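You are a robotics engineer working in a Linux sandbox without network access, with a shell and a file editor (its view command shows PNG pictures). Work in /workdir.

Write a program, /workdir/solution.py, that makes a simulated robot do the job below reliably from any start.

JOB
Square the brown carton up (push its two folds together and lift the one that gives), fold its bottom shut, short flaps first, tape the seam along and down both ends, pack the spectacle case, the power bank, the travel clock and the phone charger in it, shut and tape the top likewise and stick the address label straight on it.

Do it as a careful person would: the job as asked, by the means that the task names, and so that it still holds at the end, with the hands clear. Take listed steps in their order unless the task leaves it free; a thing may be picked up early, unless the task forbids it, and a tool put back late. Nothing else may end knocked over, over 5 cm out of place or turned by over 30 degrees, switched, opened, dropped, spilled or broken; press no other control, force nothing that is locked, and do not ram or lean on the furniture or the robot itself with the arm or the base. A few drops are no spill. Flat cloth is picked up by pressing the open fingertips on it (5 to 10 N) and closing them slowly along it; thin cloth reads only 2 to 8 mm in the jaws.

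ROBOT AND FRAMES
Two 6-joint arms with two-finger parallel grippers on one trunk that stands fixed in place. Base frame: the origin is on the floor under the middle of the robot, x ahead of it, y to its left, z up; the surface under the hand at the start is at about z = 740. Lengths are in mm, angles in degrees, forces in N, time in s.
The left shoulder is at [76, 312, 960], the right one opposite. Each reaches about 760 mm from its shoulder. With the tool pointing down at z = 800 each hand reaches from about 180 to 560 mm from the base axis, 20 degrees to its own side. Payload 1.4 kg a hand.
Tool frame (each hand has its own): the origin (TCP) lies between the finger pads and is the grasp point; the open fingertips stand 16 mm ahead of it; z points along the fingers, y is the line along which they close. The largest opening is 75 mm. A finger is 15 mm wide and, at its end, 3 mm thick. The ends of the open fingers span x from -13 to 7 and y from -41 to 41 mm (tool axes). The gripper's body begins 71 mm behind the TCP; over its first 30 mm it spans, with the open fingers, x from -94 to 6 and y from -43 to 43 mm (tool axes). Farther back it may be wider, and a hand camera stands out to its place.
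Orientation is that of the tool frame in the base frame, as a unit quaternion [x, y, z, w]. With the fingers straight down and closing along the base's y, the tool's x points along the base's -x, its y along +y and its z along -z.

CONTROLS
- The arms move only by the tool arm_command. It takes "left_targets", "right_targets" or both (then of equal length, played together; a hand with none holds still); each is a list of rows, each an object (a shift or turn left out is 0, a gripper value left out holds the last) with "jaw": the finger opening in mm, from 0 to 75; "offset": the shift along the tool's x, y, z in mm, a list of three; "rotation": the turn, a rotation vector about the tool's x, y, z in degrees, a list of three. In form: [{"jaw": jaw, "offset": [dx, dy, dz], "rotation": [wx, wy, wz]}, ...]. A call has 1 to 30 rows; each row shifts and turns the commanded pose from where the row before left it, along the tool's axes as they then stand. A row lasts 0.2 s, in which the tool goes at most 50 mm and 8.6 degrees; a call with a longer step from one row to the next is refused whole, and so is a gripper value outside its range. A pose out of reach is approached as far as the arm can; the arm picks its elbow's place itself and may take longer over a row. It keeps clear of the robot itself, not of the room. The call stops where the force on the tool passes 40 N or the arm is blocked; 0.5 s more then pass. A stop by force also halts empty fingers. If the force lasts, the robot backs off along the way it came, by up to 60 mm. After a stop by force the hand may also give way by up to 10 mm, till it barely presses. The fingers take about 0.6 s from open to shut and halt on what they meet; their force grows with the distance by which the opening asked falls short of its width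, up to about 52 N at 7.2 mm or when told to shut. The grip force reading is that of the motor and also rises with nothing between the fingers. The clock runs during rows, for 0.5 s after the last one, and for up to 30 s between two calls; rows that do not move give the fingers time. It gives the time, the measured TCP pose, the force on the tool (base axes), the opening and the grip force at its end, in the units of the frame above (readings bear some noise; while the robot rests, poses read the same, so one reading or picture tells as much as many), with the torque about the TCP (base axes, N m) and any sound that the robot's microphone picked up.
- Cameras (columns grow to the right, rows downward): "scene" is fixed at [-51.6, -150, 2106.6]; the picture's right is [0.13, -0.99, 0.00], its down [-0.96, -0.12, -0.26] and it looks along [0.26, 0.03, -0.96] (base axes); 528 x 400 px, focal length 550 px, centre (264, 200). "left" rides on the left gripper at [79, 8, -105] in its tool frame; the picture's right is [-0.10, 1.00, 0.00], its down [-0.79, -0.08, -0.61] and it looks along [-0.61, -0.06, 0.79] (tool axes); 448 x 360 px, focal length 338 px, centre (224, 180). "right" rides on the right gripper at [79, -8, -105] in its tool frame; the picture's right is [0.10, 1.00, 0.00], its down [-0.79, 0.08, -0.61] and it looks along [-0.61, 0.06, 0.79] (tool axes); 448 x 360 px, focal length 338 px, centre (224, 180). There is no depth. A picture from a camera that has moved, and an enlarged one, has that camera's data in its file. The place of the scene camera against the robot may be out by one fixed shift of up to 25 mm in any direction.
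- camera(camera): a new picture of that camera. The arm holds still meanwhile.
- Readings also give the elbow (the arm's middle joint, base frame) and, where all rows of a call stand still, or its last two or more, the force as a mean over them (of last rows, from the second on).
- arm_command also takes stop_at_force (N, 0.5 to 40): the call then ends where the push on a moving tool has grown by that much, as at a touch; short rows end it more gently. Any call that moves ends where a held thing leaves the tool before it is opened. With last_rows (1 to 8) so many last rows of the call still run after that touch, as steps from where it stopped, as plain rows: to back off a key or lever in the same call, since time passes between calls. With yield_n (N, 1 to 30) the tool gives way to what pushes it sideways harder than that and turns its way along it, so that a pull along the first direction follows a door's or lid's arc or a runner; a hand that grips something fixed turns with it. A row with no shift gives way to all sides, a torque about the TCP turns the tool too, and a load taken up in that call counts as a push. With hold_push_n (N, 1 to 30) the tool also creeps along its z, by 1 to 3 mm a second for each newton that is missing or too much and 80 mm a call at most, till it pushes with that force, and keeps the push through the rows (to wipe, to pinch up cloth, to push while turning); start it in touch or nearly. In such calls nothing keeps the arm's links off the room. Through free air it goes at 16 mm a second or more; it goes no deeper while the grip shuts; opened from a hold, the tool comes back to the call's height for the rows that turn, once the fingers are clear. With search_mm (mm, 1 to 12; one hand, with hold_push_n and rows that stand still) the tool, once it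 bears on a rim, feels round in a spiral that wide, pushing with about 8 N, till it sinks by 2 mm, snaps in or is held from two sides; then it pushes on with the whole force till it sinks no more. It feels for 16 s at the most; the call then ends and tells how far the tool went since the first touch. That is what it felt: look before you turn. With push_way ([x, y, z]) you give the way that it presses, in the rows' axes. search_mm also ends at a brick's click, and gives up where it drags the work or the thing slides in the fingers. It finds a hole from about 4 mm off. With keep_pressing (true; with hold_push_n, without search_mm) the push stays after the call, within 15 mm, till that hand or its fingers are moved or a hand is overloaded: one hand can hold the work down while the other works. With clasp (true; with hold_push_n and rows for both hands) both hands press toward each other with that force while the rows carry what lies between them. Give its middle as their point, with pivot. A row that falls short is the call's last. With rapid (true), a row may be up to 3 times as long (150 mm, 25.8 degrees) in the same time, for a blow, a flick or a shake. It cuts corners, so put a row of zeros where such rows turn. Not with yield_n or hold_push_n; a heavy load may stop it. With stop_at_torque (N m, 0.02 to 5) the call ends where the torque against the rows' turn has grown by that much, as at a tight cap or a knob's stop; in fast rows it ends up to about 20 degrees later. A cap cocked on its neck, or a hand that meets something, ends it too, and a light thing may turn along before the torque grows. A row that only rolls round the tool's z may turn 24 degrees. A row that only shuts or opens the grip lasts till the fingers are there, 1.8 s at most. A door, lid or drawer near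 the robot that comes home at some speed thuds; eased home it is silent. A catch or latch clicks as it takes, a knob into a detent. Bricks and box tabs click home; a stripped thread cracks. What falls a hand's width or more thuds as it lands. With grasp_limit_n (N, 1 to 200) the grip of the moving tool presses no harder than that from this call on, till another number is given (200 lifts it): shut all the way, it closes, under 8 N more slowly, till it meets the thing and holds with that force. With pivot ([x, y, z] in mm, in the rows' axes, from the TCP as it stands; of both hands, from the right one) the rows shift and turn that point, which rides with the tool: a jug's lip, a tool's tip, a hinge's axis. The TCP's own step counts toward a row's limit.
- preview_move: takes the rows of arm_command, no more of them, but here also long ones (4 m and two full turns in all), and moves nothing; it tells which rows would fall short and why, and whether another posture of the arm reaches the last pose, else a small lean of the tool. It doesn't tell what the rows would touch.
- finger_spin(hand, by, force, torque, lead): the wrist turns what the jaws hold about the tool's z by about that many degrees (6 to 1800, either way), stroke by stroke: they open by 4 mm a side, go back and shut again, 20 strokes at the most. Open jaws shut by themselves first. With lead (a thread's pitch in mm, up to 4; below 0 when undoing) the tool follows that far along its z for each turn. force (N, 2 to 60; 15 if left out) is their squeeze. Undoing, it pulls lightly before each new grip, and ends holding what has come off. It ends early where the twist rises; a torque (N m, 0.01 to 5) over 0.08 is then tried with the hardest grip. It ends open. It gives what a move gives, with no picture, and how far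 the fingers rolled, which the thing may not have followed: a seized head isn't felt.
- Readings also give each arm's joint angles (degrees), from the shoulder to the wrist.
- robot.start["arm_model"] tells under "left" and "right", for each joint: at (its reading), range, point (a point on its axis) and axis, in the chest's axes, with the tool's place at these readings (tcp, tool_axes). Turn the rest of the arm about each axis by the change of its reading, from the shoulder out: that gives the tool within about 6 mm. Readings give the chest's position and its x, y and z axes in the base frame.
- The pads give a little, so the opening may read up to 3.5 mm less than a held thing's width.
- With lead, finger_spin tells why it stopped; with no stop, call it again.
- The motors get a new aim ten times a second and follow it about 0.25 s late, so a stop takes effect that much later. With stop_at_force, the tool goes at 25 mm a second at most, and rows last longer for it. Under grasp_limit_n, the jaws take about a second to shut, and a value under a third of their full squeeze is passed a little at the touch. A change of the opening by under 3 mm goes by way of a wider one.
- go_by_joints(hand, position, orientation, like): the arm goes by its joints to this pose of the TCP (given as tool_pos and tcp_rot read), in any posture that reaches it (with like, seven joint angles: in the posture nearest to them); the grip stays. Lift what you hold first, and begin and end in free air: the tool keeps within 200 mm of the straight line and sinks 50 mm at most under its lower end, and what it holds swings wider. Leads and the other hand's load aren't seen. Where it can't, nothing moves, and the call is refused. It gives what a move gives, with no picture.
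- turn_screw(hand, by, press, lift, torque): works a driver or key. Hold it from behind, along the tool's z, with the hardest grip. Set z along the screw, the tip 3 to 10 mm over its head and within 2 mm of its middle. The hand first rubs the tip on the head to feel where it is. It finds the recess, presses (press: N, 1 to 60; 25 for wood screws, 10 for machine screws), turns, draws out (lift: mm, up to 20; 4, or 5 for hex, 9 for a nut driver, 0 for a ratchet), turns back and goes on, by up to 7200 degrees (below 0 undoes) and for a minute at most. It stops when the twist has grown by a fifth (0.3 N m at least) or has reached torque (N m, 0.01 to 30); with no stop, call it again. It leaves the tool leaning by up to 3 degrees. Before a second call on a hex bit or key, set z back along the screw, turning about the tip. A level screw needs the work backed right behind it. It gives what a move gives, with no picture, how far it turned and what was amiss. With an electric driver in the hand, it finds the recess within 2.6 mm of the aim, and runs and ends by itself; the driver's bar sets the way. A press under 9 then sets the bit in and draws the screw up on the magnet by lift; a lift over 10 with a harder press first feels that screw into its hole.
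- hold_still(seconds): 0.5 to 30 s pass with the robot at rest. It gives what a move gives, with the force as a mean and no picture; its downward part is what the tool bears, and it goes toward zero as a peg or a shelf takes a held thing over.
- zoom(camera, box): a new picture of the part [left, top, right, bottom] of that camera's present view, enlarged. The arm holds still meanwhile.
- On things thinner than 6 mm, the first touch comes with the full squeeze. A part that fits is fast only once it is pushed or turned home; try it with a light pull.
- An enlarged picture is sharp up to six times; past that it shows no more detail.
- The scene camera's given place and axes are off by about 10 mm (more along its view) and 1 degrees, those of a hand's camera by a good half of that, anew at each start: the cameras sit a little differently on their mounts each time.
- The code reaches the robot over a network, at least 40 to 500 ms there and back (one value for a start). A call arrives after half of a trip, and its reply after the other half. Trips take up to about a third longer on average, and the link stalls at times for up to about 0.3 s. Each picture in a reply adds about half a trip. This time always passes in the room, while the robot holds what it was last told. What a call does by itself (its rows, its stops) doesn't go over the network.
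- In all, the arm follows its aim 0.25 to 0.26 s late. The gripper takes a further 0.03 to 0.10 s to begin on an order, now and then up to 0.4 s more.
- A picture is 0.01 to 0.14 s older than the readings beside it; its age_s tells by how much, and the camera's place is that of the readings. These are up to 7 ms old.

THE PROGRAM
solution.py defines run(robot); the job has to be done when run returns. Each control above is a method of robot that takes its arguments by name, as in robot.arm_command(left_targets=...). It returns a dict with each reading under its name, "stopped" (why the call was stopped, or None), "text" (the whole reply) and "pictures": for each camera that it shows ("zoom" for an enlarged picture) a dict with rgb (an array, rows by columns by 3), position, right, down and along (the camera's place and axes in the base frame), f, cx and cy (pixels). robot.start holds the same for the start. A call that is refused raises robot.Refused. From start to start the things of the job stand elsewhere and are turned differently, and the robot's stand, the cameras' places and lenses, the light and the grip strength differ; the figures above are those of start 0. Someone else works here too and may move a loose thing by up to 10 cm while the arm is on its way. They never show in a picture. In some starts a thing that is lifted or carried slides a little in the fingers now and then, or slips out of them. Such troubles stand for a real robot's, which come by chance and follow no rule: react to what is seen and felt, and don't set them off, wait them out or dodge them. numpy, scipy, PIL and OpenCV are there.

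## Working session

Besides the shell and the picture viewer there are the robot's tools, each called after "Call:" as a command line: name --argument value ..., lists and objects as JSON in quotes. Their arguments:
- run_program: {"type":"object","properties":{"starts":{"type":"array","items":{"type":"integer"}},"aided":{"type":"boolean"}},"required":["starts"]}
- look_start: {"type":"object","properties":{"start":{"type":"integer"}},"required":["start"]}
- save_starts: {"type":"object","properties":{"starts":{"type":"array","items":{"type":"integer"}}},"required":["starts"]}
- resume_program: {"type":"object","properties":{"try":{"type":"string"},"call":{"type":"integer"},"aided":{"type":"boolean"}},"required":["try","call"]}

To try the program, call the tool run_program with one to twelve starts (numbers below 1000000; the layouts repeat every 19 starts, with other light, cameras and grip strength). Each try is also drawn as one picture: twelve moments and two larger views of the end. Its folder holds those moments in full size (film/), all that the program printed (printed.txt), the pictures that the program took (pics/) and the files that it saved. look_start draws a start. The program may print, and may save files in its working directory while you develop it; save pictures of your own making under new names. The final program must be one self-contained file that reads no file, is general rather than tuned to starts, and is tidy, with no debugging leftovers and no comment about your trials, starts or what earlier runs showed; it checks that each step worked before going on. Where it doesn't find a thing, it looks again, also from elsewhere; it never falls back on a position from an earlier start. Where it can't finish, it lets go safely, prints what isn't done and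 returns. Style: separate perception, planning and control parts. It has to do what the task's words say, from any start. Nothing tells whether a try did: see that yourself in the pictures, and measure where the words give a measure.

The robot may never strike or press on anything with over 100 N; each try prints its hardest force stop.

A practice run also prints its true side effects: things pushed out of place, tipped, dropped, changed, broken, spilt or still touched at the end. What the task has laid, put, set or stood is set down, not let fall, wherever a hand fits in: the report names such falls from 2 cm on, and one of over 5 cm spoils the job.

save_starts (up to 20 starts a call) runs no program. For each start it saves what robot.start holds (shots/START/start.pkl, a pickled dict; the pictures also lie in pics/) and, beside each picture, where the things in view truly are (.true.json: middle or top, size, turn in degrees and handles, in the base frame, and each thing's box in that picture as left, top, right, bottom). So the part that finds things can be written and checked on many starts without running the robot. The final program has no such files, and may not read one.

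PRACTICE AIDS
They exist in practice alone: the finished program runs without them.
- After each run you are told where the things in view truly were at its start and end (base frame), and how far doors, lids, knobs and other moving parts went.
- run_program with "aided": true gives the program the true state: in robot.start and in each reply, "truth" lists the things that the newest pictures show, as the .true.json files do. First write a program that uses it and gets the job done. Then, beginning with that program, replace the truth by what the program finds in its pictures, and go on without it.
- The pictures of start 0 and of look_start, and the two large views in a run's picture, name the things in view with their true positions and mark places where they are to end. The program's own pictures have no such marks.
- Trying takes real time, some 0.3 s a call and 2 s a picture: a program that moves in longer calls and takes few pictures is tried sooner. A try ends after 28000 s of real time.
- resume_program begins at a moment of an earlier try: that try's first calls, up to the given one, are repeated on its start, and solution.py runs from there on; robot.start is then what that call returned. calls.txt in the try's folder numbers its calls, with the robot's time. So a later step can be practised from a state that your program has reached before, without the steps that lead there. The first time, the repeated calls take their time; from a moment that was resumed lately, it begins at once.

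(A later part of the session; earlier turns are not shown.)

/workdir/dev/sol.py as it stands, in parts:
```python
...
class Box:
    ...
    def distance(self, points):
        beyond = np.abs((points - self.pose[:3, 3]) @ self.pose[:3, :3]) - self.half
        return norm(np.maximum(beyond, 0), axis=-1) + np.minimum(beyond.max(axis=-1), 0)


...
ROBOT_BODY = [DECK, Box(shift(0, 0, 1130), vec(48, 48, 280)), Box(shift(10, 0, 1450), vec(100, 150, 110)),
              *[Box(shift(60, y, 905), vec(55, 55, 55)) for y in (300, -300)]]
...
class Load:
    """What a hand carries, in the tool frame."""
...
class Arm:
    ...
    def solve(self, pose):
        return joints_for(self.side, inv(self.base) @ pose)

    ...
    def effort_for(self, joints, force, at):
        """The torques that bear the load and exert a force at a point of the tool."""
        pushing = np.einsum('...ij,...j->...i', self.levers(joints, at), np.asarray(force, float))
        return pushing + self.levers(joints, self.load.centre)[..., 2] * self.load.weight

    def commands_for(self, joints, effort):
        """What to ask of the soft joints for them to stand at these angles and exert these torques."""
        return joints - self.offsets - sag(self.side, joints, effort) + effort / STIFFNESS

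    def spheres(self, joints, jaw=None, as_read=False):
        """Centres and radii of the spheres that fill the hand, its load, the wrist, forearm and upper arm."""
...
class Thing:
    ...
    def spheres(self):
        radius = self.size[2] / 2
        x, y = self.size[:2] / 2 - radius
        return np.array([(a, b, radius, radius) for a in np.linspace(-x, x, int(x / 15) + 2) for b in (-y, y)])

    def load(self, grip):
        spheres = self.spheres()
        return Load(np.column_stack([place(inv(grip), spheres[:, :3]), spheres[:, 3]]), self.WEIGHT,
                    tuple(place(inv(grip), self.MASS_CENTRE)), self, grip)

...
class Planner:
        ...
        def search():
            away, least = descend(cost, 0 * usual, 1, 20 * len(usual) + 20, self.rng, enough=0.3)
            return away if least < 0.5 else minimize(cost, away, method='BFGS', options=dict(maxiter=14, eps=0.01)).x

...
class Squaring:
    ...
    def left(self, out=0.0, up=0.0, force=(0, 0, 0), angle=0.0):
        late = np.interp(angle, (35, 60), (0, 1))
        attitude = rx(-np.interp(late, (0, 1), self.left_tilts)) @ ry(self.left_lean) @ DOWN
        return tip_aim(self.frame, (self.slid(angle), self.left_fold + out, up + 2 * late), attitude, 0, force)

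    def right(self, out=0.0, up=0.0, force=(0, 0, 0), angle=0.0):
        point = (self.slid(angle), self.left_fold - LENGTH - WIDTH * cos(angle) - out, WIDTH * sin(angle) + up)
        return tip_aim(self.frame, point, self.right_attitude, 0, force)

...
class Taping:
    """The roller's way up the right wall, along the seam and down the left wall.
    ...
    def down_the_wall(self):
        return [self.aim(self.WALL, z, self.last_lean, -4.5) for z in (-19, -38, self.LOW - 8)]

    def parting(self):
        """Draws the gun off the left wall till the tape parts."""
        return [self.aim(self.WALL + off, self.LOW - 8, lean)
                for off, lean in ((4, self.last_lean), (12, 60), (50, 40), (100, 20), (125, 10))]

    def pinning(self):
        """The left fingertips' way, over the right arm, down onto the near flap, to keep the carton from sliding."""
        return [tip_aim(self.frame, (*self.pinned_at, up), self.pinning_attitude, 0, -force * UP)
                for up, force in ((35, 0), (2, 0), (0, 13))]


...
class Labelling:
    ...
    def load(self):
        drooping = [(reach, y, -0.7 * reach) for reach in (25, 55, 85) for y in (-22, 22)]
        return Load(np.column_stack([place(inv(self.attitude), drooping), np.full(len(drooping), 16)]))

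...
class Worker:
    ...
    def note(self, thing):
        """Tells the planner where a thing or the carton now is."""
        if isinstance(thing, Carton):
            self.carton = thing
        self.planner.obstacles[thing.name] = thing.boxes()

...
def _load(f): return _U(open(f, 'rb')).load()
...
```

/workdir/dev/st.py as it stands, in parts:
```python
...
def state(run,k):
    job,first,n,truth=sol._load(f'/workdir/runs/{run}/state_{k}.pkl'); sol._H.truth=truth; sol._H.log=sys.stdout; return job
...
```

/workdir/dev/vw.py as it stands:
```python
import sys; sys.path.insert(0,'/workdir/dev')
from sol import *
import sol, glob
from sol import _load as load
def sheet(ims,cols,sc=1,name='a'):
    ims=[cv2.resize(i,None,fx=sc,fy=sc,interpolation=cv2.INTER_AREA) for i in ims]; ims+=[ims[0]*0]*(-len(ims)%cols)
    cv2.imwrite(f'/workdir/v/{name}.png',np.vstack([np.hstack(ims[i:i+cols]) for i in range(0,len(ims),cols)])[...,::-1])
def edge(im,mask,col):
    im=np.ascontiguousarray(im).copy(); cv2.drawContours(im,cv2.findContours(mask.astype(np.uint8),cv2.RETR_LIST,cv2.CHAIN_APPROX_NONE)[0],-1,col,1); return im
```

```bash
cd /workdir; grep -E '^(565|566|570|638|639|70[5-9]|710) ' runs/100_start2/log.txt | sed -E 's/bbf.*!!/!!/' | cut -c1-420; grep -E '^# (70[0-9]|710) ' runs/100_start2/log.txt | cut -c1-110; cat src/60_control.py
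```

```text
565 arm r[381,194,866] w22 !! right hand out of reach, approached as far as the arm can: row 1 (row 1: the arm would meet the robot's body; short by 11.0 mm and 3.0 degrees) | the right forearm leant on something, up to 5 N
566 arm r[381,194,866] w22 !! right hand out of reach, approached as far as the arm can: row 1 (row 1: the arm would meet the robot's body; short by 15.0 mm and 4.0 degrees)
570 arm r[376,191,880] w22 !! right hand out of reach, approached as far as the arm can: row 7 (row 7: joint 5 at its end (1 is at the shoulder); short by 6.0 mm and 1.0 degrees)
638 arm r[380,193,875] w22 !! right hand out of reach, approached as far as the arm can: row 1 (row 1: the arm would meet the robot's body; short by 13.0 mm and 3.0 degrees)
639 arm r[380,193,875] w22 !! right hand out of reach, approached as far as the arm can: row 1 (row 1: the arm would meet the robot's body; short by 16.0 mm and 4.0 degrees)
705 arm l[267,385,1021] w36 bbf:90? btf:90 bw:90 carton 478,-119,792 y-88 t90 fbf:90? ftf:90 lbf:90? ltf:94 lw:90? rbf:90 rtf:92 rw:90 
706 arm r[388,99,1007] w22 !! heard: rip, rip, rip
707 arm r[381,196,911] w22 bbf:90 btf:90 bw:90 carton 478,-119,792 y-88 t90 fbf:90? ftf:90 lbf:90 ltf:94 lw:90 rbf:90? rtf:92? rw:90? 
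708 arm l[340,-122,902] w0 bbf:90 btf:90 bw:90 carton 478,-119,792 y-88 t90 fbf:90? ftf:90 lbf:90? ltf:94 lw:90 rbf:90? rtf:90 rw:90 
709 arm l[337,-121,864] w0 bbf:90 btf:90 bw:90 carton 478,-119,792 y-88 t90 fbf:90? ftf:90 lbf:90 ltf:94 lw:90 rbf:90? rtf:90 rw:90? 
710 arm r[388,177,884] w22 !! heard: rip
# 700 roll [  -3.2 -103.7   15.7] [-3.2  0.6 -2.3]  bbf:90 btf:90 bw:90 carton 478,-119,792 y-88 t90 fbf:90 ft
# 703 roll [ 3.8 26.  14.6] [3.7 1.2 2.6] rrr bbf:90 btf:90 bw:90 carton 478,-119,792 y-88 t90 fbf:90 ftf:90 l
# 706 roll [-3.4 84.8 10.3] [-3.1 -6.7 -1.7] rrr bbf:90? btf:90 bw:90 carton 478,-119,792 y-88 t90 fbf:90? ftf
# 707 roll [ -2.9 127.1  -2.1] [-2.9  0.6 13.9]  bbf:90 btf:90 bw:90 carton 478,-119,792 y-88 t90 fbf:90? ftf:
# 710 roll [-14.4 104.1   4. ] [-13.5 -21.9  42. ] r bbf:90 btf:90 bw:90 carton 478,-119,792 y-88 t90 fbf:90? 
# 710 SETBACK the roller left its way | <lambda>:2500 tape:2308 lay_strip:2332 roll:2292
# 710 Traceback (most recent call last):
# ======================================================================================================
# CONTROL
# ======================================================================================================

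ROW_TIME, ROW_SHIFT, ROW_TURN, ROWS_PER_CALL = 0.2, 48.0, 8.3, 30
FAST, BRISK, SLOW, CREEP = 220.0, 100.0, 40.0, 20.0     # mm a second
MAX_LEAD = 88.0     # the robot takes an arm for blocked if its command lies much farther from the tool


class Hand(Arm):
    """An arm under control. Its joints are soft, so a force is exerted by commanding beyond the true pose."""

    def __init__(self, name, side):
        super().__init__(name, side)
        self.aim = None
        self.goal = np.zeros(6)         # the joint angles of the aim
        self.lag = np.zeros(6)          # the part of the command that overcomes friction
        self.trim = np.zeros(6)         # the part that takes out a remaining error
        self.jaw = OPEN
        self.in_step = False            # whether the robot's commanded pose is known exactly

    def start_afresh(self):
        self.effort = np.zeros(6)
        self.aim, self.goal, self.jaw = Aim(self.pose), self.joints, None
        self.lag, self.trim, self.in_step = np.zeros(6), np.zeros(6), False

    def command_for(self, aim):
        """Takes up the next aim and returns the joint angles to ask for."""
        goal = self.solve(aim.pose)
        self.lag = np.clip(self.lag + 2 * (goal - self.goal), -FRICTION, FRICTION)
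        self.trim = self.trim * np.exp(-np.abs(goal - self.goal).max() / 15)
        self.aim, self.goal = aim, goal
        self.effort = self.effort_for(goal, aim.force, aim.at)
        self.effort *= MAX_LEAD / max(apart(aim.pose, self.tool(goal + self.effort / STIFFNESS))[0], MAX_LEAD)
        self.effort[0] += 0.3 * self.lag[0]     # the first joint bears no weight, so its drag takes up its play
        return np.clip(self.commands_for(goal, self.effort) + self.lag + self.trim, JOINT_RANGE[0] + 1, JOINT_RANGE[1] - 1)

    def correct(self, joints=slice(None)):
        """Changes the trim so that the next command takes out what the joints fall short of their goal."""
        error = np.zeros(6)
        error[joints] = (self.goal - self.joints)[joints]
        wrong = np.abs(error) > 0.12
        lag = np.where(wrong, np.sign(error) * FRICTION, self.lag)
        self.trim = np.clip(self.trim + wrong * error - 0.25 * (lag - self.lag), -3, 3)
        self.lag = lag

    def error(self):
        """From where the working point is meant to be to where it is."""
        return place(self.pose, self.aim.at) - place(self.aim.pose, self.aim.at)

    def felt(self):
        """The force that the working point exerts, from how far the joints lag their command."""
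        bearing = self.effort_for(self.joints, (0, 0, 0), self.aim.at) / STIFFNESS
        lagging = (self.command - self.read - self.lag - bearing) / FRICTION
        model = self.levers(self.joints, self.aim.at) / (STIFFNESS * FRICTION)[:, None]
        return np.linalg.lstsq(model, lagging, rcond=None)[0]

    def here(self):
        """An aim at the pose that the tool has got to, with no force."""
        return Aim(self.pose, at=self.aim.at)


class Driver:
    """Turns aims into the robot's rows and keeps the hands up to date with its replies."""

    def __init__(self, robot):
        self.robot = robot
        self.hands = self.left, self.right = Hand('left', 1), Hand('right', -1)
        self.sounds = []
        self._take(robot.start)
        for hand in self.hands:
            hand.start_afresh()
            hand.command, hand.mount = hand.read, hand.mount_in(robot.start['pictures'][hand.name])

    def _take(self, reply):
        for hand in self.hands:
            hand.read = np.delete(np.array(reply[f'{hand.name}_joint angles'], float), 2)
            hand.width = reply[f'{hand.name}_width']
        for line in reply['text'].splitlines():
            if line.startswith('heard:'):
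                self.sounds += line[len('heard:'):].replace(',', ' ').split()

    def views(self, hands, swung=True):
        """After a swing, the cameras stand where the readings say only a second into the next call."""
        if swung:
            self.play({hand: [hand.aim] for hand in hands}, rest=3)
        return [View(self.robot.camera(camera=hand.name)['pictures'][hand.name], hand, self.hands[hand is self.left])
                for hand in hands]

    def wait(self, seconds):
        self._take(self.robot.hold_still(seconds=seconds))

    def get_in_step(self, hand):
        """Makes the robot's commanded pose known again, with the hand in free air."""
        pose = link_frames(hand.side, hand.command)[-1]
        try:
            reply = self.robot.go_by_joints(hand=hand.name, position=pose[:3, 3].tolist(),
                                            orientation=Rotation.from_matrix(pose[:3, :3]).as_quat().tolist(),
                                            like=np.insert(hand.command, 2, 0).tolist())
        except self.robot.Refused:
            return
        self._take(reply)
        hand.in_step = not reply['stopped']

    def _rows(self, tracks):
        """For each row of the call, each hand's command and the row that leads to it."""
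        commands = {hand: hand.command for hand in tracks}
        for aims in zip(*tracks.values()):
            ends = {hand: hand.command_for(aim) for hand, aim in zip(tracks, aims)}
            for count in range(1, 100):
                ways = {hand: np.linspace(commands[hand], ends[hand], count + 1) for hand in tracks}
                poses = {hand: link_frames(hand.side, ways[hand])[-1] for hand in tracks}
                steps = {hand: inv(poses[hand][:-1]) @ poses[hand][1:] for hand in tracks}
                if all(norm(step[:3, 3]) < ROW_SHIFT and norm(spin_of(step)) < ROW_TURN
                       for own in steps.values() for step in own):
                    break
            for number in range(count):
                rows = {}
                for hand, aim in zip(tracks, aims):
                    step = steps[hand][number]
                    row = {'offset': step[:3, 3].tolist(), 'rotation': spin_of(step).tolist()}
                    if aim.jaw is not None and aim.jaw != hand.jaw:
                        row['jaw'] = hand.jaw = float(aim.jaw)
                    rows[hand] = ways[hand][number + 1], row
                yield rows
            commands = ends

    def play(self, tracks, rest=0):
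        """Runs lists of aims, one aim a row, for one hand or both. A row that falls short ends the robot's call."""
        rows = list(self._rows({hand: aims + aims[-1:] * rest for hand, aims in tracks.items()}))
        missed = 0.0
        while rows:
            batch = rows[:ROWS_PER_CALL]
            reply = self.robot.arm_command(**{f'{hand.name}_targets': [row[hand][1] for row in batch]
                                              for hand in tracks})
            self._take(reply)
            short = re.search(r'\(row (\d+):.*?short by ([\d.]+) mm and ([\d.]+) deg', reply['text'])
            done = int(short[1]) if short else len(batch)
            missed += float(short[2]) + float(short[3]) + 1 if short else 0
            dbg(*leads(tracks, batch, reply))
            for hand in tracks:
                hand.command = hand.read if reply['stopped'] else batch[done - 1][hand][0]
                hand.in_step &= not short
            if reply['stopped'] or missed > 20:
                for hand in self.hands:
                    hand.start_afresh()
                raise Setback(reply['stopped'] or 'an arm fell short of its way')
            rows = rows[done:]

    def move(self, paths, speed=SLOW, rest=0):
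        """Goes straight from aim to aim. Each hand is given one aim or a list; both go in step."""
        paths = {hand: aims if isinstance(aims, list) else [aims] for hand, aims in paths.items()}
        tracks = {hand: [hand.aim] for hand in paths}
        for aims in zip(*paths.values()):
            legs = [(tracks[hand][-1], aim) for hand, aim in zip(paths, aims)]
            length = max(max(norm(place(a.pose, b.at) - place(b.pose, b.at)), 2.5 * apart(a.pose, b.pose)[1],
                             3 * norm(vec(*a.force) - b.force)) for a, b in legs)
            count = int(length / (speed * ROW_TIME)) + 1
            for hand, (a, b) in zip(paths, legs):
                tracks[hand] += [a.towards(b, (number + 1) / count) for number in range(count)]
        self.play({hand: track[1:] for hand, track in tracks.items()}, rest)

    def swing(self, routes, jaw=None, speed=FAST, rest=0):
        """Goes by the joints through lists of postures."""
        tracks = {hand: [] for hand in routes}
        starts = {hand: hand.goal for hand in routes}
        for goals in zip(*routes.values()):
            length = 0.0
            for hand, goal in zip(routes, goals):
                poses = hand.tool(np.linspace(starts[hand], goal, 9))
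                length = max(length, 8 * np.max([apart(a, b) for a, b in zip(poses, poses[1:])] * vec(1, 5.8)))
            count = int(length / (speed * ROW_TIME)) + 1
            for hand, goal in zip(routes, goals):
                tracks[hand] += [Aim(pose, jaw) for pose in hand.tool(np.linspace(starts[hand], goal, count + 1)[1:])]
                starts[hand] = goal
        self.play(tracks, rest)

    def settle(self, *hands, tolerance=1.2):
        """In free air, corrects the hands till their working points are where they are meant to be."""
        for _ in range(3):
            astray = [hand for hand in hands if norm(hand.error()) > tolerance]
            if not astray:
                return
            for hand in astray:
                hand.correct()
            self.play({hand: [hand.aim] for hand in astray})

    def grip(self, hand, opening):
        """Opens or shuts the fingers and returns the opening that they reach."""
        hand.jaw, hand.aim = float(opening), replace(hand.aim, jaw=None)
        self._take(self.robot.arm_command(**{f'{hand.name}_targets': [{'jaw': hand.jaw}]}))
        return hand.width
```

```bash
cd /workdir; sed -n '/^class Taping/,/^def item_grip\|^class Packing/p' src/55_movements.py
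```

```text
class Taping:
    """The roller's way up the right wall, along the seam and down the left wall.

    The soft arm cannot press on an edge without slipping off it, so the roller rounds each edge as its push fades.
    """

    SETTINGS = dict(tilt=(4, 5), last_lean=(82, 6), x=(-55, 8), y=(10, 35), yaw=(-68, 25), pitch=(-30, 12), roll=(25, 35))
    GRIP = gun_grip(4, turned=True)
    STANDING = ry(90) @ rx(180)         # the gun with its roller down and the roll to the right
    EDGE = LENGTH / 2 + CARD
    WALL, TOP, LOW = EDGE + Gun.ROLLER_RADIUS, Gun.ROLLER_RADIUS, -48.0     # places of the roller's axis

    def __init__(self, carton, tilt, last_lean, x, y, yaw, pitch, roll):
        self.frame, self.grip, self.last_lean = carton.top, gun_grip(tilt, turned=True), last_lean
        self.pinned_at, self.pinning_attitude = (x, y), rz(yaw) @ ry(pitch) @ rz(roll) @ DOWN

    def aim(self, y, z, lean, along_seam=0.0, down=0.0):
        gun = self.frame @ shift(0, y, z) @ rx(-lean) @ self.STANDING @ shift(*-Gun.ROLLER)
        roller = tuple(place(inv(self.grip), Gun.ROLLER))
        return Aim(gun @ self.grip, None, along(self.frame, 0, along_seam, -down), roller)

    def approach(self):
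        return [self.aim(-self.WALL - off, self.LOW, -35) for off in (70, 12)]

    def up_the_wall(self):
        return [self.aim(-self.WALL, z, -35, push)
                for z, push in ((self.LOW, 0), (self.LOW, 6), (-34, 5.5), (-15, 4.5), (-5, 3), (-2, 0.5))]

    def onto_the_top(self):
        return [self.aim(2 - self.WALL, self.TOP + 2, -22), self.aim(9 - self.EDGE, self.TOP + 6, -12)]

    def first_half(self):
        """As far as is needed for the strip to keep the flaps shut."""
        return [self.aim(y, self.TOP, lean, 0.6, 5.5) for y, lean in ((15 - self.EDGE, -12), (25, -15))]

    def second_half(self):
        return [self.aim(self.EDGE - 22, self.TOP, 50, down=5.5)]

    def off_the_top(self):
        return [self.aim(self.EDGE - 9, self.TOP, 55, down=3), self.aim(self.EDGE - 3, self.TOP, 76),
                self.aim(self.WALL + 1, -5, self.last_lean), self.aim(self.WALL + 1, -16, self.last_lean)]

    def down_the_wall(self):
        return [self.aim(self.WALL, z, self.last_lean, -4.5) for z in (-19, -38, self.LOW - 8)]

    def parting(self):
        """Draws the gun off the left wall till the tape parts."""
        return [self.aim(self.WALL + off, self.LOW - 8, lean)
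                for off, lean in ((4, self.last_lean), (12, 60), (50, 40), (100, 20), (125, 10))]

    def pinning(self):
        """The left fingertips' way, over the right arm, down onto the near flap, to keep the carton from sliding."""
        return [tip_aim(self.frame, (*self.pinned_at, up), self.pinning_attitude, 0, -force * UP)
                for up, force in ((35, 0), (2, 0), (0, 13))]


@dataclass
class Slot:
    """An item's place in the carton, and how the hand has to grip it and lean to fit in with it."""
    place: tuple
    offset: float
    tilt: float = 0.0
    roll: float = 0.0


class Packing:
```

```bash
cd /workdir; cat src/50_planning.py | sed -n 1,125p; cat dev/raw; cat dev/py
```

```text
# ======================================================================================================
# PLANNING
# ======================================================================================================

def sphere_gaps(centres, radii, other_centres, other_radii):
    """The smallest gap between two sets of spheres, for each posture."""
    squares = ((centres ** 2).sum(axis=-1)[..., :, None] + (other_centres ** 2).sum(axis=-1)[..., None, :]
               - 2 * centres @ np.swapaxes(other_centres, -1, -2))
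    return (np.sqrt(np.maximum(squares, 0)) - radii[:, None] - other_radii).min(axis=(-1, -2))


class Planner:
    """Knows what stands in the room, rates postures and finds ways between them."""

    FINGERTIPS = 4      # the first spheres of a hand

    def __init__(self, arms, rng):
        self.arms, self.rng = arms, rng
        self.obstacles = {'robot': ROBOT_BODY, 'table': [Box(shift(600, 0, TABLE - 100), vec(600, 1500, 100))],
                          'unseen sides': [Box(shift(0, y, 1000), vec(1500, 200, 900)) for y in (760, -1050)]}

    def other(self, arm):
        return self.arms[arm is self.arms[0]]

    def room_gap(self, arm, joints, jaw=None, ignore=(), touching=()):
        """Gap to the obstacles and to the arm itself. The fingertips and the load may meet those `touching`."""
        centres, radii = arm.spheres(joints, jaw)
        upper = len(radii) - len(UPPER_ARM_SPHERES)
        hand = upper - len(FOREARM_SPHERES) - len(WRIST_SPHERES)
        gap = sphere_gaps(centres[..., :hand, :], radii[:hand], centres[..., upper:, :], radii[upper:]) - 10
        moving = np.arange(upper + 4)
        passive = np.r_[self.FINGERTIPS:hand - len(arm.load.spheres), hand:upper + 4]
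        for name, boxes in self.obstacles.items():
            if name not in ignore:
                which = passive if name in touching else moving
                for box in boxes:
                    gap = np.minimum(gap, (box.distance(centres[..., which, :]) - radii[which]).min(axis=-1))
        return gap

    def arm_gap(self, arm, joints, jaw=None, other_joints=None, other_jaw=None):
        other = self.other(arm)
        theirs = other.spheres(other.joints if other_joints is None else other_joints, other_jaw)
        return sphere_gaps(*arm.spheres(joints, jaw), *theirs) - 4

    def gap(self, arm, joints, jaw=None, ignore=()):
        return np.minimum(self.room_gap(arm, joints, jaw, ignore), self.arm_gap(arm, joints, jaw))

    def guard_gap(self, commands, jaws):
        """The gap that the robot's own guard sees round the commanded arms, to its body and to one another."""
        spheres = [arm.spheres(own, jaws.get(arm), as_read=True) for arm, own in commands.items()]
        gaps = [(box.distance(centres[..., :-3, :]) - radii[:-3]).min() - 6 * (box is DECK)
                for centres, radii in spheres[:len(jaws)] for box in ROBOT_BODY]
        return min(gaps + [sphere_gaps(*one, *other).min() for one, other in combinations(spheres, 2)])

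    def strain(self, paths, ignore=(), touching=(), alone=False):
        """A cost for following aims, given for one arm or for both: 0 with room to spare all round."""
        cost, joints, commands, jaws = 0.0, {}, {}, {}
        for arm, aims in paths.items():
            joints[arm] = arm.solve(np.array([aim.pose for aim in aims]))
            jaws[arm] = max(arm.width if aim.jaw is None else aim.jaw for aim in aims)
            effort = arm.effort_for(joints[arm], [aim.force for aim in aims], aims[0].at)
            commands[arm] = arm.commands_for(joints[arm], effort)
            margin = min(arm.margin(joints[arm]).min(), arm.margin(commands[arm] + arm.offsets).min() + 2)
            gap = self.room_gap(arm, joints[arm], jaws[arm], ignore, touching).min()
            cost += max(8 - margin, 0) ** 2 / 8 + 10 * max(3 - margin, 0) + shortfall(gap, 12)
        if not alone:
            arm = next(iter(paths))
            other = self.other(arm)
            commands.setdefault(other, other.command)
            cost += shortfall(self.arm_gap(arm, joints[arm], jaws[arm], joints.get(other), jaws.get(other)).min(), 16)
        gap = self.guard_gap(commands, jaws)
        return cost + shortfall(gap, 16) + 3 * max(8 - gap, 0)

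    def best(self, paths_for, settings, penalty=None, **allowances):
        """Chooses the settings of a movement, each given as name: (usual value, spread), for the least strain."""
        usual, spread = np.array(list(settings.values()), float).T

        def chosen(away):
            return dict(zip(settings, usual + away * spread))

        def cost(away):
            return ((away ** 2 + away ** 4).sum() + (penalty(**chosen(away)) if penalty else 0)
                    + self.strain(paths_for(**chosen(away)), **allowances))

        def search():
            away, least = descend(cost, 0 * usual, 1, 20 * len(usual) + 20, self.rng, enough=0.3)
            return away if least < 0.5 else minimize(cost, away, method='BFGS', options=dict(maxiter=14, eps=0.01)).x

        away = search()
        if cost(away) > 8:
            away = min(away, search(), search(), key=cost)
        return chosen(away), cost(away)

    def look_postures(self, arm, targets, eye, spread, border=None):
        """Free postures whose hand camera is near an eye point and looks at some points, with a cost for each.

        With a border (a value of y) the arm keeps to its side of that instead of minding the other arm.
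        """
        eyes = eye + spread * self.rng.normal(size=(1500, 3))
        towards = targets.mean(axis=0) - eyes
        cameras = facing(eyes, towards, self.rng.normal(size=eyes.shape)) @ rx(self.rng.uniform(-17, -6, len(eyes)))
        joints = arm.solve(cameras @ inv(arm.camera))
        good = np.flatnonzero((arm.margin(joints) > 5) & (np.abs(joints[:, 4] - 90) < 70) & (norm(towards, axis=1) > 200))[:150]
        centres, radii = arm.spheres(joints[good], OPEN)
        aside = (self.arm_gap(arm, joints[good], OPEN) if border is None
                 else (arm.side * (centres[..., 1] - border) - radii).min(axis=-1))
        good = good[(aside > 20) & (self.room_gap(arm, joints[good], OPEN) > 28)]
        local = (targets - eyes[good, None]) @ cameras[good, :3, :3]
        out, down = np.abs(local[..., 0] / local[..., 2]), local[..., 1] / local[..., 2]
        past_fingers = (down < np.maximum(out - 0.5, -0.2)) | (out < 0.2) & (down < 0.33)
        unseen = 1 - (past_fingers & (out < 0.62) & (down > -0.5)).mean(axis=1)
        return joints[good], norm(eyes[good] - eye, axis=1) + 0.4 * norm(joints[good] - arm.joints, axis=1) + 200 * unseen

    def look_posture(self, arm, targets, eye, border=None):
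        joints, costs = np.zeros((0, 6)), np.zeros(0)
        for spread in (35, 70, 120, 200, 200, 300):
            more = self.look_postures(arm, np.atleast_2d(targets), eye, spread, border)
            joints, costs = np.vstack([joints, more[0]]), np.r_[costs, more[1]]
            if len(joints) >= (10 if spread < 200 else 1):
                return joints[costs.argmin()]
        raise Setback(f'the {arm.name} camera has no place to look from')

    def varied_look_postures(self, arm, target, count):
        """Postures that look at a target and differ as much as can be, in a short round trip."""
        pool = np.vstack([self.look_postures(arm, target + 40 * self.rng.normal(size=(1, 3)),
#!/bin/bash
# raw RUN START from to : raw calls
grep -E '^[0-9]' /workdir/runs/$1_start$2/log.txt | awk -v a=$3 -v b=$4 '$1>=a && $1<=b' | sed -E 's/ (bbf|btf|bw|carton|fbf|ftf|lbf|ltf|lw|rbf|rtf|rw)[: ][^ ]+//g; s/ y-?[0-9]+ t[0-9]+\??//' | cut -c1-${5:-150}
#!/bin/bash
# py < script : runs a script with the development helpers
cd /workdir; (echo "import sys; sys.path.insert(0,'/workdir/dev'); from st import *"; cat) > /tmp/_s$$.py; python3 /tmp/_s$$.py "$@"
```

```bash
cd /workdir; sed -n 1,193p src/20_robot.py
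```

```text
# ======================================================================================================
# MODEL OF THE ROBOT
# ======================================================================================================

TABLE = 740.0
DOWN = ry(180)                          # tool straight down, closing along the base's y
TIP = vec(2, 0, 16)                     # the end of the shut fingers, in the tool frame
OPEN = 75.0
FLANGE = ry(90) @ shift(44, 0, 166.3)   # from the last joint to the tool
UPPER_ARM, FOREARM, FOREARM_RISE, WRIST_LINK = 264.0, 245.0, 60.0, 74.0
JOINT_RANGE = np.array([[-148, -88, 24, -88, 2, -118], [173, 118, 175, 88, 178, 118]], float)
STIFFNESS = np.radians([80, 80, 80, 10, 10, 10])        # N m for each degree that a joint lags its command
FRICTION = vec(0.3, 0.83, 0.48, 0.35, 0.42, 0.42)       # degrees of lag before a joint moves
FLEX = vec(0.06, 0.06, 0.06, 0.33, 0.2, 0.2)            # degrees for each N m, unseen by the motors
PLAY = vec(0.15, 0.25, 0.12, 0.1, 0.13, 0)              # degrees, taken up on the side of the load
LINK_WEIGHTS = ((1, (0, 0, 132), 12.2), (2, (122, 0, 30), 8.3), (3, (37, 0, 0), 4.5),
                (4, (0, 0, 0), 3.4), (5, (85, 0, 0), 7.4))
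DECK = Box(shift(-40, 0, 819), vec(200, 455, 36))
ROBOT_BODY = [DECK, Box(shift(0, 0, 1130), vec(48, 48, 280)), Box(shift(10, 0, 1450), vec(100, 150, 110)),
              *[Box(shift(60, y, 905), vec(55, 55, 55)) for y in (300, -300)]]


def link_frames(side, joints):
    """The frames of the six joints and of the tool; side is 1 for the left arm and -1 for the right."""
    q = np.moveaxis(np.asarray(joints, float), -1, 0)
    frames = [shift(60, 300 * side, 960) @ rz(-side * q[0])]
    for step in (shift(20) @ ry(q[1]), shift(z=UPPER_ARM) @ ry(q[2] - 90),
                 shift(FOREARM, 0, FOREARM_RISE) @ ry(q[3]), shift(WRIST_LINK) @ rz(side * (q[4] - 90)),
                 rx(-side * q[5]), FLANGE):
        frames.append(frames[-1] @ step)
    return frames


def joints_for(side, tool):
    """Inverse kinematics. A pose beyond reach comes out with the elbow past its range."""
    hand = shift(-60, -300 * side, -960) @ tool @ inv(FLANGE)
    azimuth = atan2(hand[..., 1, 3], hand[..., 0, 3])
    hand = rz(-azimuth) @ hand
    swing = np.degrees(np.arcsin(np.clip(hand[..., 1, 0], -1, 1)))
    pitch = wrap(atan2(-hand[..., 2, 0], hand[..., 0, 0]) - 60) + 60
    rolled = rz(-swing) @ ry(-pitch) @ hand
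    out = hand[..., 0, 3] - 20 - WRIST_LINK * cos(pitch)
    up = hand[..., 2, 3] + WRIST_LINK * sin(pitch)
    lower = np.hypot(FOREARM, FOREARM_RISE)
    stretch = (out ** 2 + up ** 2 - UPPER_ARM ** 2 - lower ** 2) / (2 * UPPER_ARM * lower)
    bend = np.degrees(np.arccos(np.clip(stretch, -1, 1))) - 60 * np.maximum(stretch - 1, 0)
    shoulder = atan2(out, up) - atan2(lower * sin(bend), UPPER_ARM + lower * cos(bend))
    elbow = bend + atan2(FOREARM_RISE, FOREARM)
    return np.stack([-side * azimuth, shoulder, elbow, pitch - shoulder - elbow + 90, 90 + side * swing,
                     -side * atan2(rolled[..., 2, 1], rolled[..., 1, 1])], axis=-1)


def levers(side, frames, point):
    """The torque on each joint for a unit force at a point along each base axis (6 x 3, in m)."""
    axes = [sign * frame[..., :3, column] for frame, column, sign
            in zip(frames, (2, 1, 1, 1, 2, 0), (-side, 1, 1, 1, side, -side))]
    arms = [point - frame[..., :3, 3] for frame in frames[:6]]
    return np.cross(np.stack(axes, axis=-2), np.stack(arms, axis=-2)) / 1000


def gravity_torques(side, joints):
    frames = link_frames(side, joints)
    return sum(-weight * levers(side, frames, frames[link][..., :3, :] @ vec(*centre, 1))[..., 2]
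               * (np.arange(6) <= link) for link, centre, weight in LINK_WEIGHTS)


def sag(side, joints, effort=0.0):
    """How far the links lie from the motors' readings, under their weight and the motors' further effort."""
    torques = gravity_torques(side, joints) - effort
    return FLEX * torques + PLAY * np.tanh(torques / 0.05)


def hand_spheres(side, jaw):
    """Spheres (x, y, z, radius) in the tool frame that fill the hand, from the fingertips back."""
    fingers = [(x, sign * (jaw / 2 + out), z, radius) for x, z, out, radius
               in ((2, 11, 1, 5), (-3, -2, 1, 9), (-6, -18, 2, 13), (-25, -28, 3, 13), (-8, -48, 7, 17),
                   (-42, -49, 6, 18), (-82, -52, 9, 17)) for sign in (-1, 1)]
    body = [(x, y, -69, 17) for x in (-78, -44, -10) for y in (-27, 0, 27)]
    wrist = [(-44, 0, -100, 31), (-44, 0, -130, 31), (-44, 0, -166, 38)]
    camera = [(0, 0, -115, 15), (35, 0, -115, 15), (79, 8 * side, -112, 26)]
    return np.array(fingers + body + wrist + camera, float)


UPPER_ARM_SPHERES = np.array([(0, 0, z, 40) for z in np.linspace(UPPER_ARM, 0, 7)])
FOREARM_SPHERES = np.array([(x, -11, FOREARM_RISE + 9, radius) for x, radius
                            in zip(np.linspace(24, FOREARM, 7), (57, 48, 40, 35, 35, 40, 48))])
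WRIST_SPHERES = np.array([(40, 0, 55, 33), (WRIST_LINK, 0, 62, 39)], float)


@dataclass
class Load:
    """What a hand carries, in the tool frame."""
    spheres: np.ndarray = field(default_factory=lambda: np.zeros((0, 4)))
    weight: float = 0.0
    centre: tuple = (0, 0, 0)
    thing: object = None
    grip: np.ndarray = None     # the tool's pose in the thing's frame

    def __bool__(self):
        return len(self.spheres) > 0


@dataclass
class Aim:
    """Where a tool is to be, with which opening, and the force that its point `at` is to exert."""
    pose: np.ndarray
    jaw: float = None
    force: tuple = (0, 0, 0)
    at: tuple = tuple(TIP)

    def moved(self, by):
        return replace(self, pose=shift(*by) @ self.pose)

    def pressing(self, force):
        return replace(self, force=force)

    def towards(self, other, share):
        force = (1 - share) * vec(*self.force) + share * vec(*other.force)
        return replace(other, pose=blend(self.pose, other.pose, share, other.at), force=force)


class Arm:
    """One arm: its calibration and its present state. Joint angles are the true ones unless called `read`."""

    def __init__(self, name, side):
        self.name, self.side = name, side
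        self.offsets = np.zeros(6)      # true joint angles less their readings
        self.base = np.eye(4)           # true place of the arm against its drawing
        self.mount = np.eye(4)          # the hand camera in the tool frame, as the robot gives it
        self.mount_error = np.eye(4)    # the true camera against that
        self.table_tint = np.zeros(3)   # the colour in which that camera sees the table
        self.load = Load()
        self.read = np.zeros(6)
        self.command = np.zeros(6)      # the joint angles last asked of the motors
        self.effort = np.zeros(6)       # torques asked for beyond the arm's own weight
        self.width = OPEN

    @property
    def joints(self):
        return self.read + self.offsets + sag(self.side, self.read, self.effort)

    @property
    def pose(self):
        return self.tool(self.joints)

    @property
    def camera(self):
        return self.mount @ self.mount_error

    def mount_in(self, picture):
        """The camera's mount by a picture's data, which also makes up for the rounding of the joint readings."""
        return inv(link_frames(self.side, self.read)[-1]) @ facing(picture['position'], picture['along'], picture['right'])

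    @property
    def tip(self):
        return place(self.pose, TIP)

    def tool(self, joints):
        return self.base @ link_frames(self.side, joints)[-1]

    def solve(self, pose):
        return joints_for(self.side, inv(self.base) @ pose)

    def margin(self, joints):
        """Degrees left to the nearest joint limit."""
        read = joints - self.offsets
        return np.minimum(read - JOINT_RANGE[0], JOINT_RANGE[1] - read).min(axis=-1)

    def levers(self, joints, point):
        frames = link_frames(self.side, joints)
        return levers(self.side, frames, (frames[-1] @ vec(*point, 1))[..., :3])

    def effort_for(self, joints, force, at):
        """The torques that bear the load and exert a force at a point of the tool."""
        pushing = np.einsum('...ij,...j->...i', self.levers(joints, at), np.asarray(force, float))
        return pushing + self.levers(joints, self.load.centre)[..., 2] * self.load.weight

    def commands_for(self, joints, effort):
        """What to ask of the soft joints for them to stand at these angles and exert these torques."""
        return joints - self.offsets - sag(self.side, joints, effort) + effort / STIFFNESS

    def spheres(self, joints, jaw=None, as_read=False):
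        """Centres and radii of the spheres that fill the hand, its load, the wrist, forearm and upper arm."""
        frames = link_frames(self.side, joints)
        hand = np.vstack([hand_spheres(self.side, self.width if jaw is None else jaw), self.load.spheres])
        parts = ((frames[6], hand), (frames[3], WRIST_SPHERES), (frames[2], FOREARM_SPHERES),
                 (frames[1], UPPER_ARM_SPHERES))
        centres = [own[:, :3] @ np.swapaxes(frame[..., :3, :3], -1, -2) + frame[..., None, :3, 3]
                   for frame, own in parts]
        return (np.concatenate(centres, axis=-2) + (0 if as_read else self.base[:3, 3]),
                np.concatenate([own[:, 3] for _, own in parts]))
```

```bash
cd /workdir; grep -E "would meet|leant|at its end" runs/09[5-9]_*/log.txt runs/100_*/log.txt | sed -E 's/ (bbf|btf|bw|carton|fbf|ftf|lbf|ltf|lw|rbf|rtf|rw)[: ][^ ]+//g; s/ y-?[0-9]+ t[0-9]+\??//; s/hand out of reach, approached as far as the arm can: row [0-9]+//; s/runs.//; s/.log.txt//; s/\(1 is at the shoulder\)//' | cut -c1-190; grep -h " taping " runs/09[5-9]_*/log.txt runs/100_*/log.txt | cut -c1-150; sed -n 564,565p runs/100_start2/calls.txt | cut -c1-300; cat dev/st.py | head -40
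```

```text
095_start12:685 arm r[396,198,848] w22 !! right  (row 2: the arm would meet the robot's body; short by 8.0 mm and 2.0 degrees)
100_start2:565 arm r[381,194,866] w22 !! right  (row 1: the arm would meet the robot's body; short by 11.0 mm and 3.0 degrees) | the right forearm leant on something, up to 5 N
100_start2:566 arm r[381,194,866] w22 !! right  (row 1: the arm would meet the robot's body; short by 15.0 mm and 4.0 degrees)
100_start2:570 arm r[376,191,880] w22 !! right  (row 7: joint 5 at its end ; short by 6.0 mm and 1.0 degrees)
100_start2:571 arm r[396,176,914] w22 !! right  (row 4: joint 5 at its end ; short by 6.0 mm and 2.0 degrees)
100_start2:637 arm r[380,193,875] w22 !! the right forearm leant on something, up to 4 N
100_start2:638 arm r[380,193,875] w22 !! right  (row 1: the arm would meet the robot's body; short by 13.0 mm and 3.0 degrees)
100_start2:639 arm r[380,193,875] w22 !! right  (row 1: the arm would meet the robot's body; short by 16.0 mm and 4.0 degrees)
100_start2:643 arm r[373,185,879] w22 !! right  (row 5: joint 5 at its end ; short by 7.0 mm and 1.0 degrees)
100_start2:645 arm r[374,186,878] w22 !! right  (row 1: joint 5 at its end ; short by 16.0 mm and 2.0 degrees)
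100_start7:612 arm r[387,195,855] w22 !! right  (row 2: the arm would meet the robot's body; short by 15.0 mm and 4.0 degrees)
# 228 STEP 8 taping the bottom
# 246 taping {tilt=5.5 last_lean=83.5 x=-54.4 y=4.6 yaw=-71.4 pitch=-27.9 roll=18.8} 0.3 
# 647 STEP 17 taping the top
# 655 taping {tilt=4.0 last_lean=83.9 x=-53.6 y=2.7 yaw=-70.8 pitch=-27.3 roll=23.3} 0.3 
# 235 STEP 8 taping the bottom
# 254 taping {tilt=4.0 last_lean=82.0 x=-55.0 y=10.0 yaw=-68.0 pitch=-30.0 roll=25.0} 0.1 
# 246 STEP 8 taping the bottom
# 265 taping {tilt=4.0 last_lean=82.0 x=-55.0 y=10.0 yaw=-68.0 pitch=-30.0 roll=25.0} 0.0 
# 558 STEP 17 taping the top
# 566 taping {tilt=3.1 last_lean=83.2 x=-54.4 y=8.7 yaw=-76.0 pitch=-30.0 roll=20.0} 0.2 
# 224 STEP 8 taping the bottom
# 242 taping {tilt=4.0 last_lean=82.0 x=-55.0 y=10.0 yaw=-68.0 pitch=-30.0 roll=25.0} 0.0 
# 497 STEP 17 taping the top
# 516 taping {tilt=4.0 last_lean=82.0 x=-55.0 y=10.0 yaw=-68.0 pitch=-30.0 roll=25.0} 0.0 
# 563 taping {tilt=4.0 last_lean=82.0 x=-55.0 y=10.0 yaw=-68.0 pitch=-30.0 roll=25.0} 0.1 
# 620 taping {tilt=4.0 last_lean=82.0 x=-55.0 y=10.0 yaw=-68.0 pitch=-30.0 roll=25.0} 0.0 
# 231 STEP 8 taping the bottom
# 249 taping {tilt=4.0 last_lean=82.0 x=-55.0 y=10.0 yaw=-68.0 pitch=-30.0 roll=25.0} 0.0 
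# 294 taping {tilt=4.0 last_lean=82.0 x=-55.0 y=10.0 yaw=-68.0 pitch=-30.0 roll=25.0} 0.0 
# 338 taping {tilt=4.0 last_lean=82.0 x=-55.0 y=10.0 yaw=-68.0 pitch=-30.0 roll=25.0} 0.0 
# 616 STEP 17 taping the top
# 624 taping {tilt=4.6 last_lean=84.0 x=-56.9 y=9.7 yaw=-63.3 pitch=-29.4 roll=25.4} 0.2 
# 222 STEP 8 taping the bottom
# 240 taping {tilt=4.6 last_lean=83.6 x=-56.2 y=-4.4 yaw=-62.6 pitch=-28.8 roll=27.3} 0.4 
# 227 STEP 8 taping the bottom
# 247 taping {tilt=4.4 last_lean=83.2 x=-55.3 y=-5.6 yaw=-72.4 pitch=-30.4 roll=17.4} 0.4 
# 525 STEP 17 taping the top
# 533 taping {tilt=5.9 last_lean=80.0 x=-52.0 y=6.0 yaw=-68.6 pitch=-22.6 roll=22.3} 3.4 r3*J5=172 Garms3=11
# 611 taping {tilt=7.1 last_lean=79.4 x=-61.3 y=4.8 yaw=-76.5 pitch=-21.7 roll=37.6} 5.4 r4*J5=172 Garms3=11
# 684 taping {tilt=6.2 last_lean=80.1 x=-52.1 y=3.9 yaw=-78.8 pitch=-24.1 roll=16.0} 2.3 r3*J5=171
# 269 STEP 8 taping the bottom
# 288 taping {tilt=4.0 last_lean=82.0 x=-55.0 y=10.0 yaw=-68.0 pitch=-30.0 roll=25.0} 0.0 
# 614 STEP 17 taping the top
# 622 taping {tilt=3.0 last_lean=82.3 x=-54.1 y=7.2 yaw=-73.1 pitch=-30.0 roll=29.5} 0.1 
# 217 STEP 8 taping the bottom
# 236 taping {tilt=4.0 last_lean=82.0 x=-55.0 y=10.0 yaw=-68.0 pitch=-30.0 roll=25.0} 0.0 
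# 568 STEP 17 taping the top
# 587 taping {tilt=4.0 last_lean=82.0 x=-55.0 y=10.0 yaw=-68.0 pitch=-30.0 roll=25.0} 0.0 
# 247 STEP 8 taping the bottom
# 265 taping {tilt=2.4 last_lean=82.1 x=-57.6 y=4.3 yaw=-67.8 pitch=-29.5 roll=30.0} 0.3 
# 541 STEP 17 taping the top
# 549 taping {tilt=4.0 last_lean=82.0 x=-55.0 y=10.0 yaw=-68.0 pitch=-30.0 roll=25.0} 0.0 
# 208 STEP 8 taping the bottom
# 227 taping {tilt=5.2 last_lean=83.1 x=-54.5 y=2.3 yaw=-71.9 pitch=-28.6 roll=17.0} 0.3 
# 571 STEP 17 taping the top
# 579 taping {tilt=5.2 last_lean=80.4 x=-53.0 y=2.1 yaw=-64.7 pitch=-25.0 roll=30.2} 0.8 
564 1264.1 s arm_command
565 1265.0 s arm_command
import sys; sys.path.insert(0,'/workdir/dev')
from vw import *
def state(run,k):
    job,first,n,truth=sol._load(f'/workdir/runs/{run}/state_{k}.pkl'); sol._H.truth=truth; sol._H.log=sys.stdout; return job
def views_of(run,limit=999):
    st=int(run.split('start')[1]); fs=sorted(f for f in glob.glob(f'/workdir/runs/{run}/pics/*.json') if 'true' not in f and 'scene' not in f)
    class R: pass
    r=R(); r.start=pickle.load(open(f'/workdir/shots/{st}/start.pkl','rb')); job=Job(r); V=[]
    for f in fs[2:2+limit]:
        j=json.load(open(f)); h=job.left if 'left' in f else job.right
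        p=dict(j,rgb=cv2.imread(f[:-4]+'png')[...,::-1]); h.read=joints_for(h.side,facing(p['position'],p['along'],p['right'])@inv(h.mount))
        V.append(View(p,h,job.planner.other(h))); V[-1].file=f; V[-1].age=j.get('age_s')
    return job,V
def spotview(specs,name='a',cols=3):
    ims=[]
    for run,k in specs:
        (thing,views,behind,pose),truth=sol._load(f'/workdir/runs/{run}/k_{k:04d}_spot.pkl')
        for v in views[:1]:
            s=Silhouette(v,thing.colours,behind)
            im=v.rgb.copy()
            im[s.mask & grown(~s.mask,1)]=(0,255,0)
            im[s.hidden & grown(~s.hidden,1)]=(255,0,255)
            if pose is not None:
                c=v.covered(thing.solids(pose)); im[c & grown(~c,1)]=(255,255,0)
            ims.append(im)
    while len(ims)%cols: ims.append(ims[0]*0)
    cv2.imwrite(f'/workdir/v/{name}.png',np.vstack([np.hstack(ims[i:i+cols]) for i in range(0,len(ims),cols)])[...,::-1])
```

```bash
cd /workdir; dev/raw 100 7 608 618 230; dev/raw 095 12 682 687 120; cat > dev/t_ease.py <<'EOF'
import re
def case(run):
    L=open(f'/workdir/runs/{run}/log.txt').read().split('STEP 17')[1]
    m=re.search(r'# (\d+) taping \{(.*?)\}',L); ch={k:float(v) for k,v in (x.split('=') for x in m[2].split())}
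    job=state(run,17); (e,v,l,found),t=sol._load(f'/workdir/runs/{run}/k_{int(m[1]):04d}_carton.pkl'); job.note(found)
    return job,ch
def gaps(job,ch):
    way=Taping(job.carton,**ch); R,Lf=job.right,job.left
    R.load=job.gun.load(way.grip)
    def cmd(h,a):
        q=h.solve(a.pose); return q,h.commands_for(q,h.effort_for(q,a.force,a.at))
    ql,cl=cmd(Lf,way.pinning()[2]); o=[]
    for a in (way.down_the_wall()[0],way.down_the_wall()[2],way.parting()[0]):
        q,c=cmd(R,a)
        ld=R.load; R.load=Load()
        def g(x,y):
            A,ra=R.spheres(x,22,True); B,rb=Lf.spheres(y,0,True); d=norm(A[:,None]-B,axis=2)-ra[:,None]-rb; i,j=np.unravel_index(d.argmin(),d.shape); return '%.0f(%d,%d)'%(d.min(),i-len(ra),j-len(rb))
        A,ra=R.spheres(c,22,True)
        body=[(b.distance(A[:-3])-ra[:-3]).min() for b in ROBOT_BODY]
        o.append('cc %s cq %s qq %s body %s J %s'%(g(c,cl),g(c,ql-Lf.offsets),g(q,ql),np.round(body).astype(int),np.round(c).astype(int)))
        R.load=ld
    return o
if __name__=='__main__':
  for run in ('100_start2','100_start7','095_start12','097_start0','100_start4','100_start5','100_start6'):
    job,ch=case(run); print(run,'x %.0f'%job.carton.x, 'offR',job.right.offsets,'offL',job.left.offsets)
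    for l in gaps(job,ch)[1:]: print('   ',l)
EOF
dev/py < dev/t_ease.py
```

```text
608 arm l[338,-124,900] w0 
609 arm l[336,-121,862] w0 
610 arm r[387,192,876] w22 !! heard: rip
611 arm r[387,192,858] w22 !! heard: rip
612 arm r[387,195,855] w22 !! right hand out of reach, approached as far as the arm can: row 2 (row 2: the arm would meet the robot's body; short by 15.0 mm and 4.0 degrees)
613 arm l[343,-120,899] w0 
614 arm l[261,381,1025] w0 
615 arm r[396,131,993] w22 !! heard: snap
616 go_ r[397,138,991] w22 
617 arm r[397,138,992] w22 
618 arm l[254,380,1027] w0 r[397,137,991] w22 
682 arm l[352,-120,863] w0 
683 arm r[396,196,866] w22 !! heard: rip, rip
684 arm r[396,196,851] w22 !! heard: snap, rip
685 arm r[396,198,848] w22 !! right hand out of reach, approached as far as the arm can: row 2 (row 2: the arm would mee
686 arm l[360,-118,902] w0 
687 arm l[264,382,1023] w0 
100_start2 x 395 offR [-0.4 -0.1 -0.5  0.5 -2.2  1.8] offL [-0.4 -0.3  0.5  0.2 -0.2 -1.3]
    cc 35(-14,-12) cq 55(-14,-12) qq 59(-14,-17) body [ 23  48 259  80  50] J [ 72  82  50 -39 174 -85]
    cc 40(-14,-12) cq 59(-14,-12) qq 57(-14,-17) body [ 18  42 258  66  51] J [ 74  83  46 -39 170 -83]
100_start7 x 399 offR [-0.3 -0.4 -0.1 -0.2 -2.   1.5] offL [-0.4 -0.3 -0.   0.2 -1.6  1.4]
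    cc 40(-14,-11) cq 55(-14,-17) qq 51(-14,-17) body [ 28  51 269  84  50] J [ 72  85  46 -38 173 -86]
    cc 46(-14,-12) cq 60(-14,-17) qq 49(-14,-17) body [ 20  44 268  70  51] J [ 73  85  42 -38 169 -84]
095_start12 x 418 offR [-0.1  0.3  0.4  2.3  1.3  0.3] offL [-0.1  0.  -0.3  0.3 -0.1  2.4]
    cc 46(-14,-12) cq 65(-13,-17) qq 65(-13,-17) body [ 31  55 275  94  49] J [ 71  85  49 -48 168 -89]
    cc 50(-14,-12) cq 71(-14,-12) qq 63(-14,-17) body [ 22  49 273  80  50] J [ 72  86  46 -47 163 -88]
097_start0 x 407 offR [-0.2  0.1  0.2 -2.4  0.5 -1.7] offL [-0.1 -0.1 -0.3  3.4  1.1  1.8]
    cc 36(-14,-9) cq 51(-13,-17) qq 40(-13,-17) body [ 44  60 287 103  47] J [ 69  88  41 -38 167 -87]
    cc 45(-14,-9) cq 59(-13,-17) qq 38(-13,-17) body [ 34  54 286  89  49] J [ 71  89  37 -38 163 -85]
100_start4 x 419 offR [-0.4  0.5  0.5 -4.1 -3.  -0.6] offL [-0.3  0.6 -0.2  3.7 -0.2  0.3]
    cc 39(-14,-9) cq 50(-13,-17) qq 39(-13,-17) body [ 42  59 282 101  48] J [ 70  87  43 -38 168 -87]
    cc 47(-14,-10) cq 59(-13,-17) qq 38(-13,-17) body [ 33  52 280  86  49] J [ 71  88  39 -37 164 -86]
100_start5 x 416 offR [-0.1  0.3 -0.1  2.3 -0.  -1.9] offL [-0.3 -0.2 -0.   1.7 -1.2 -1.4]
    cc 38(-14,-10) cq 50(-13,-17) qq 45(-13,-17) body [ 37  56 277  94  48] J [ 70  86  43 -42 169 -85]
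    cc 46(-14,-10) cq 58(-13,-17) qq 43(-13,-17) body [ 29  50 276  80  50] J [ 72  87  39 -42 165 -83]
100_start6 x 416 offR [ 0.2 -0.3 -0.1 -1.4  0.1 -2.1] offL [ 0.2 -0.2 -0.6 -0.   1.7  1.1]
    cc 35(-11,-17) cq 48(-13,-17) qq 51(-13,-17) body [ 46  62 276 108  47] J [ 69  85  48 -41 167 -85]
    cc 44(-14,-10) cq 57(-13,-17) qq 50(-13,-17) body [ 36  55 274  94  49] J [ 71  86  45 -41 163 -83]
```

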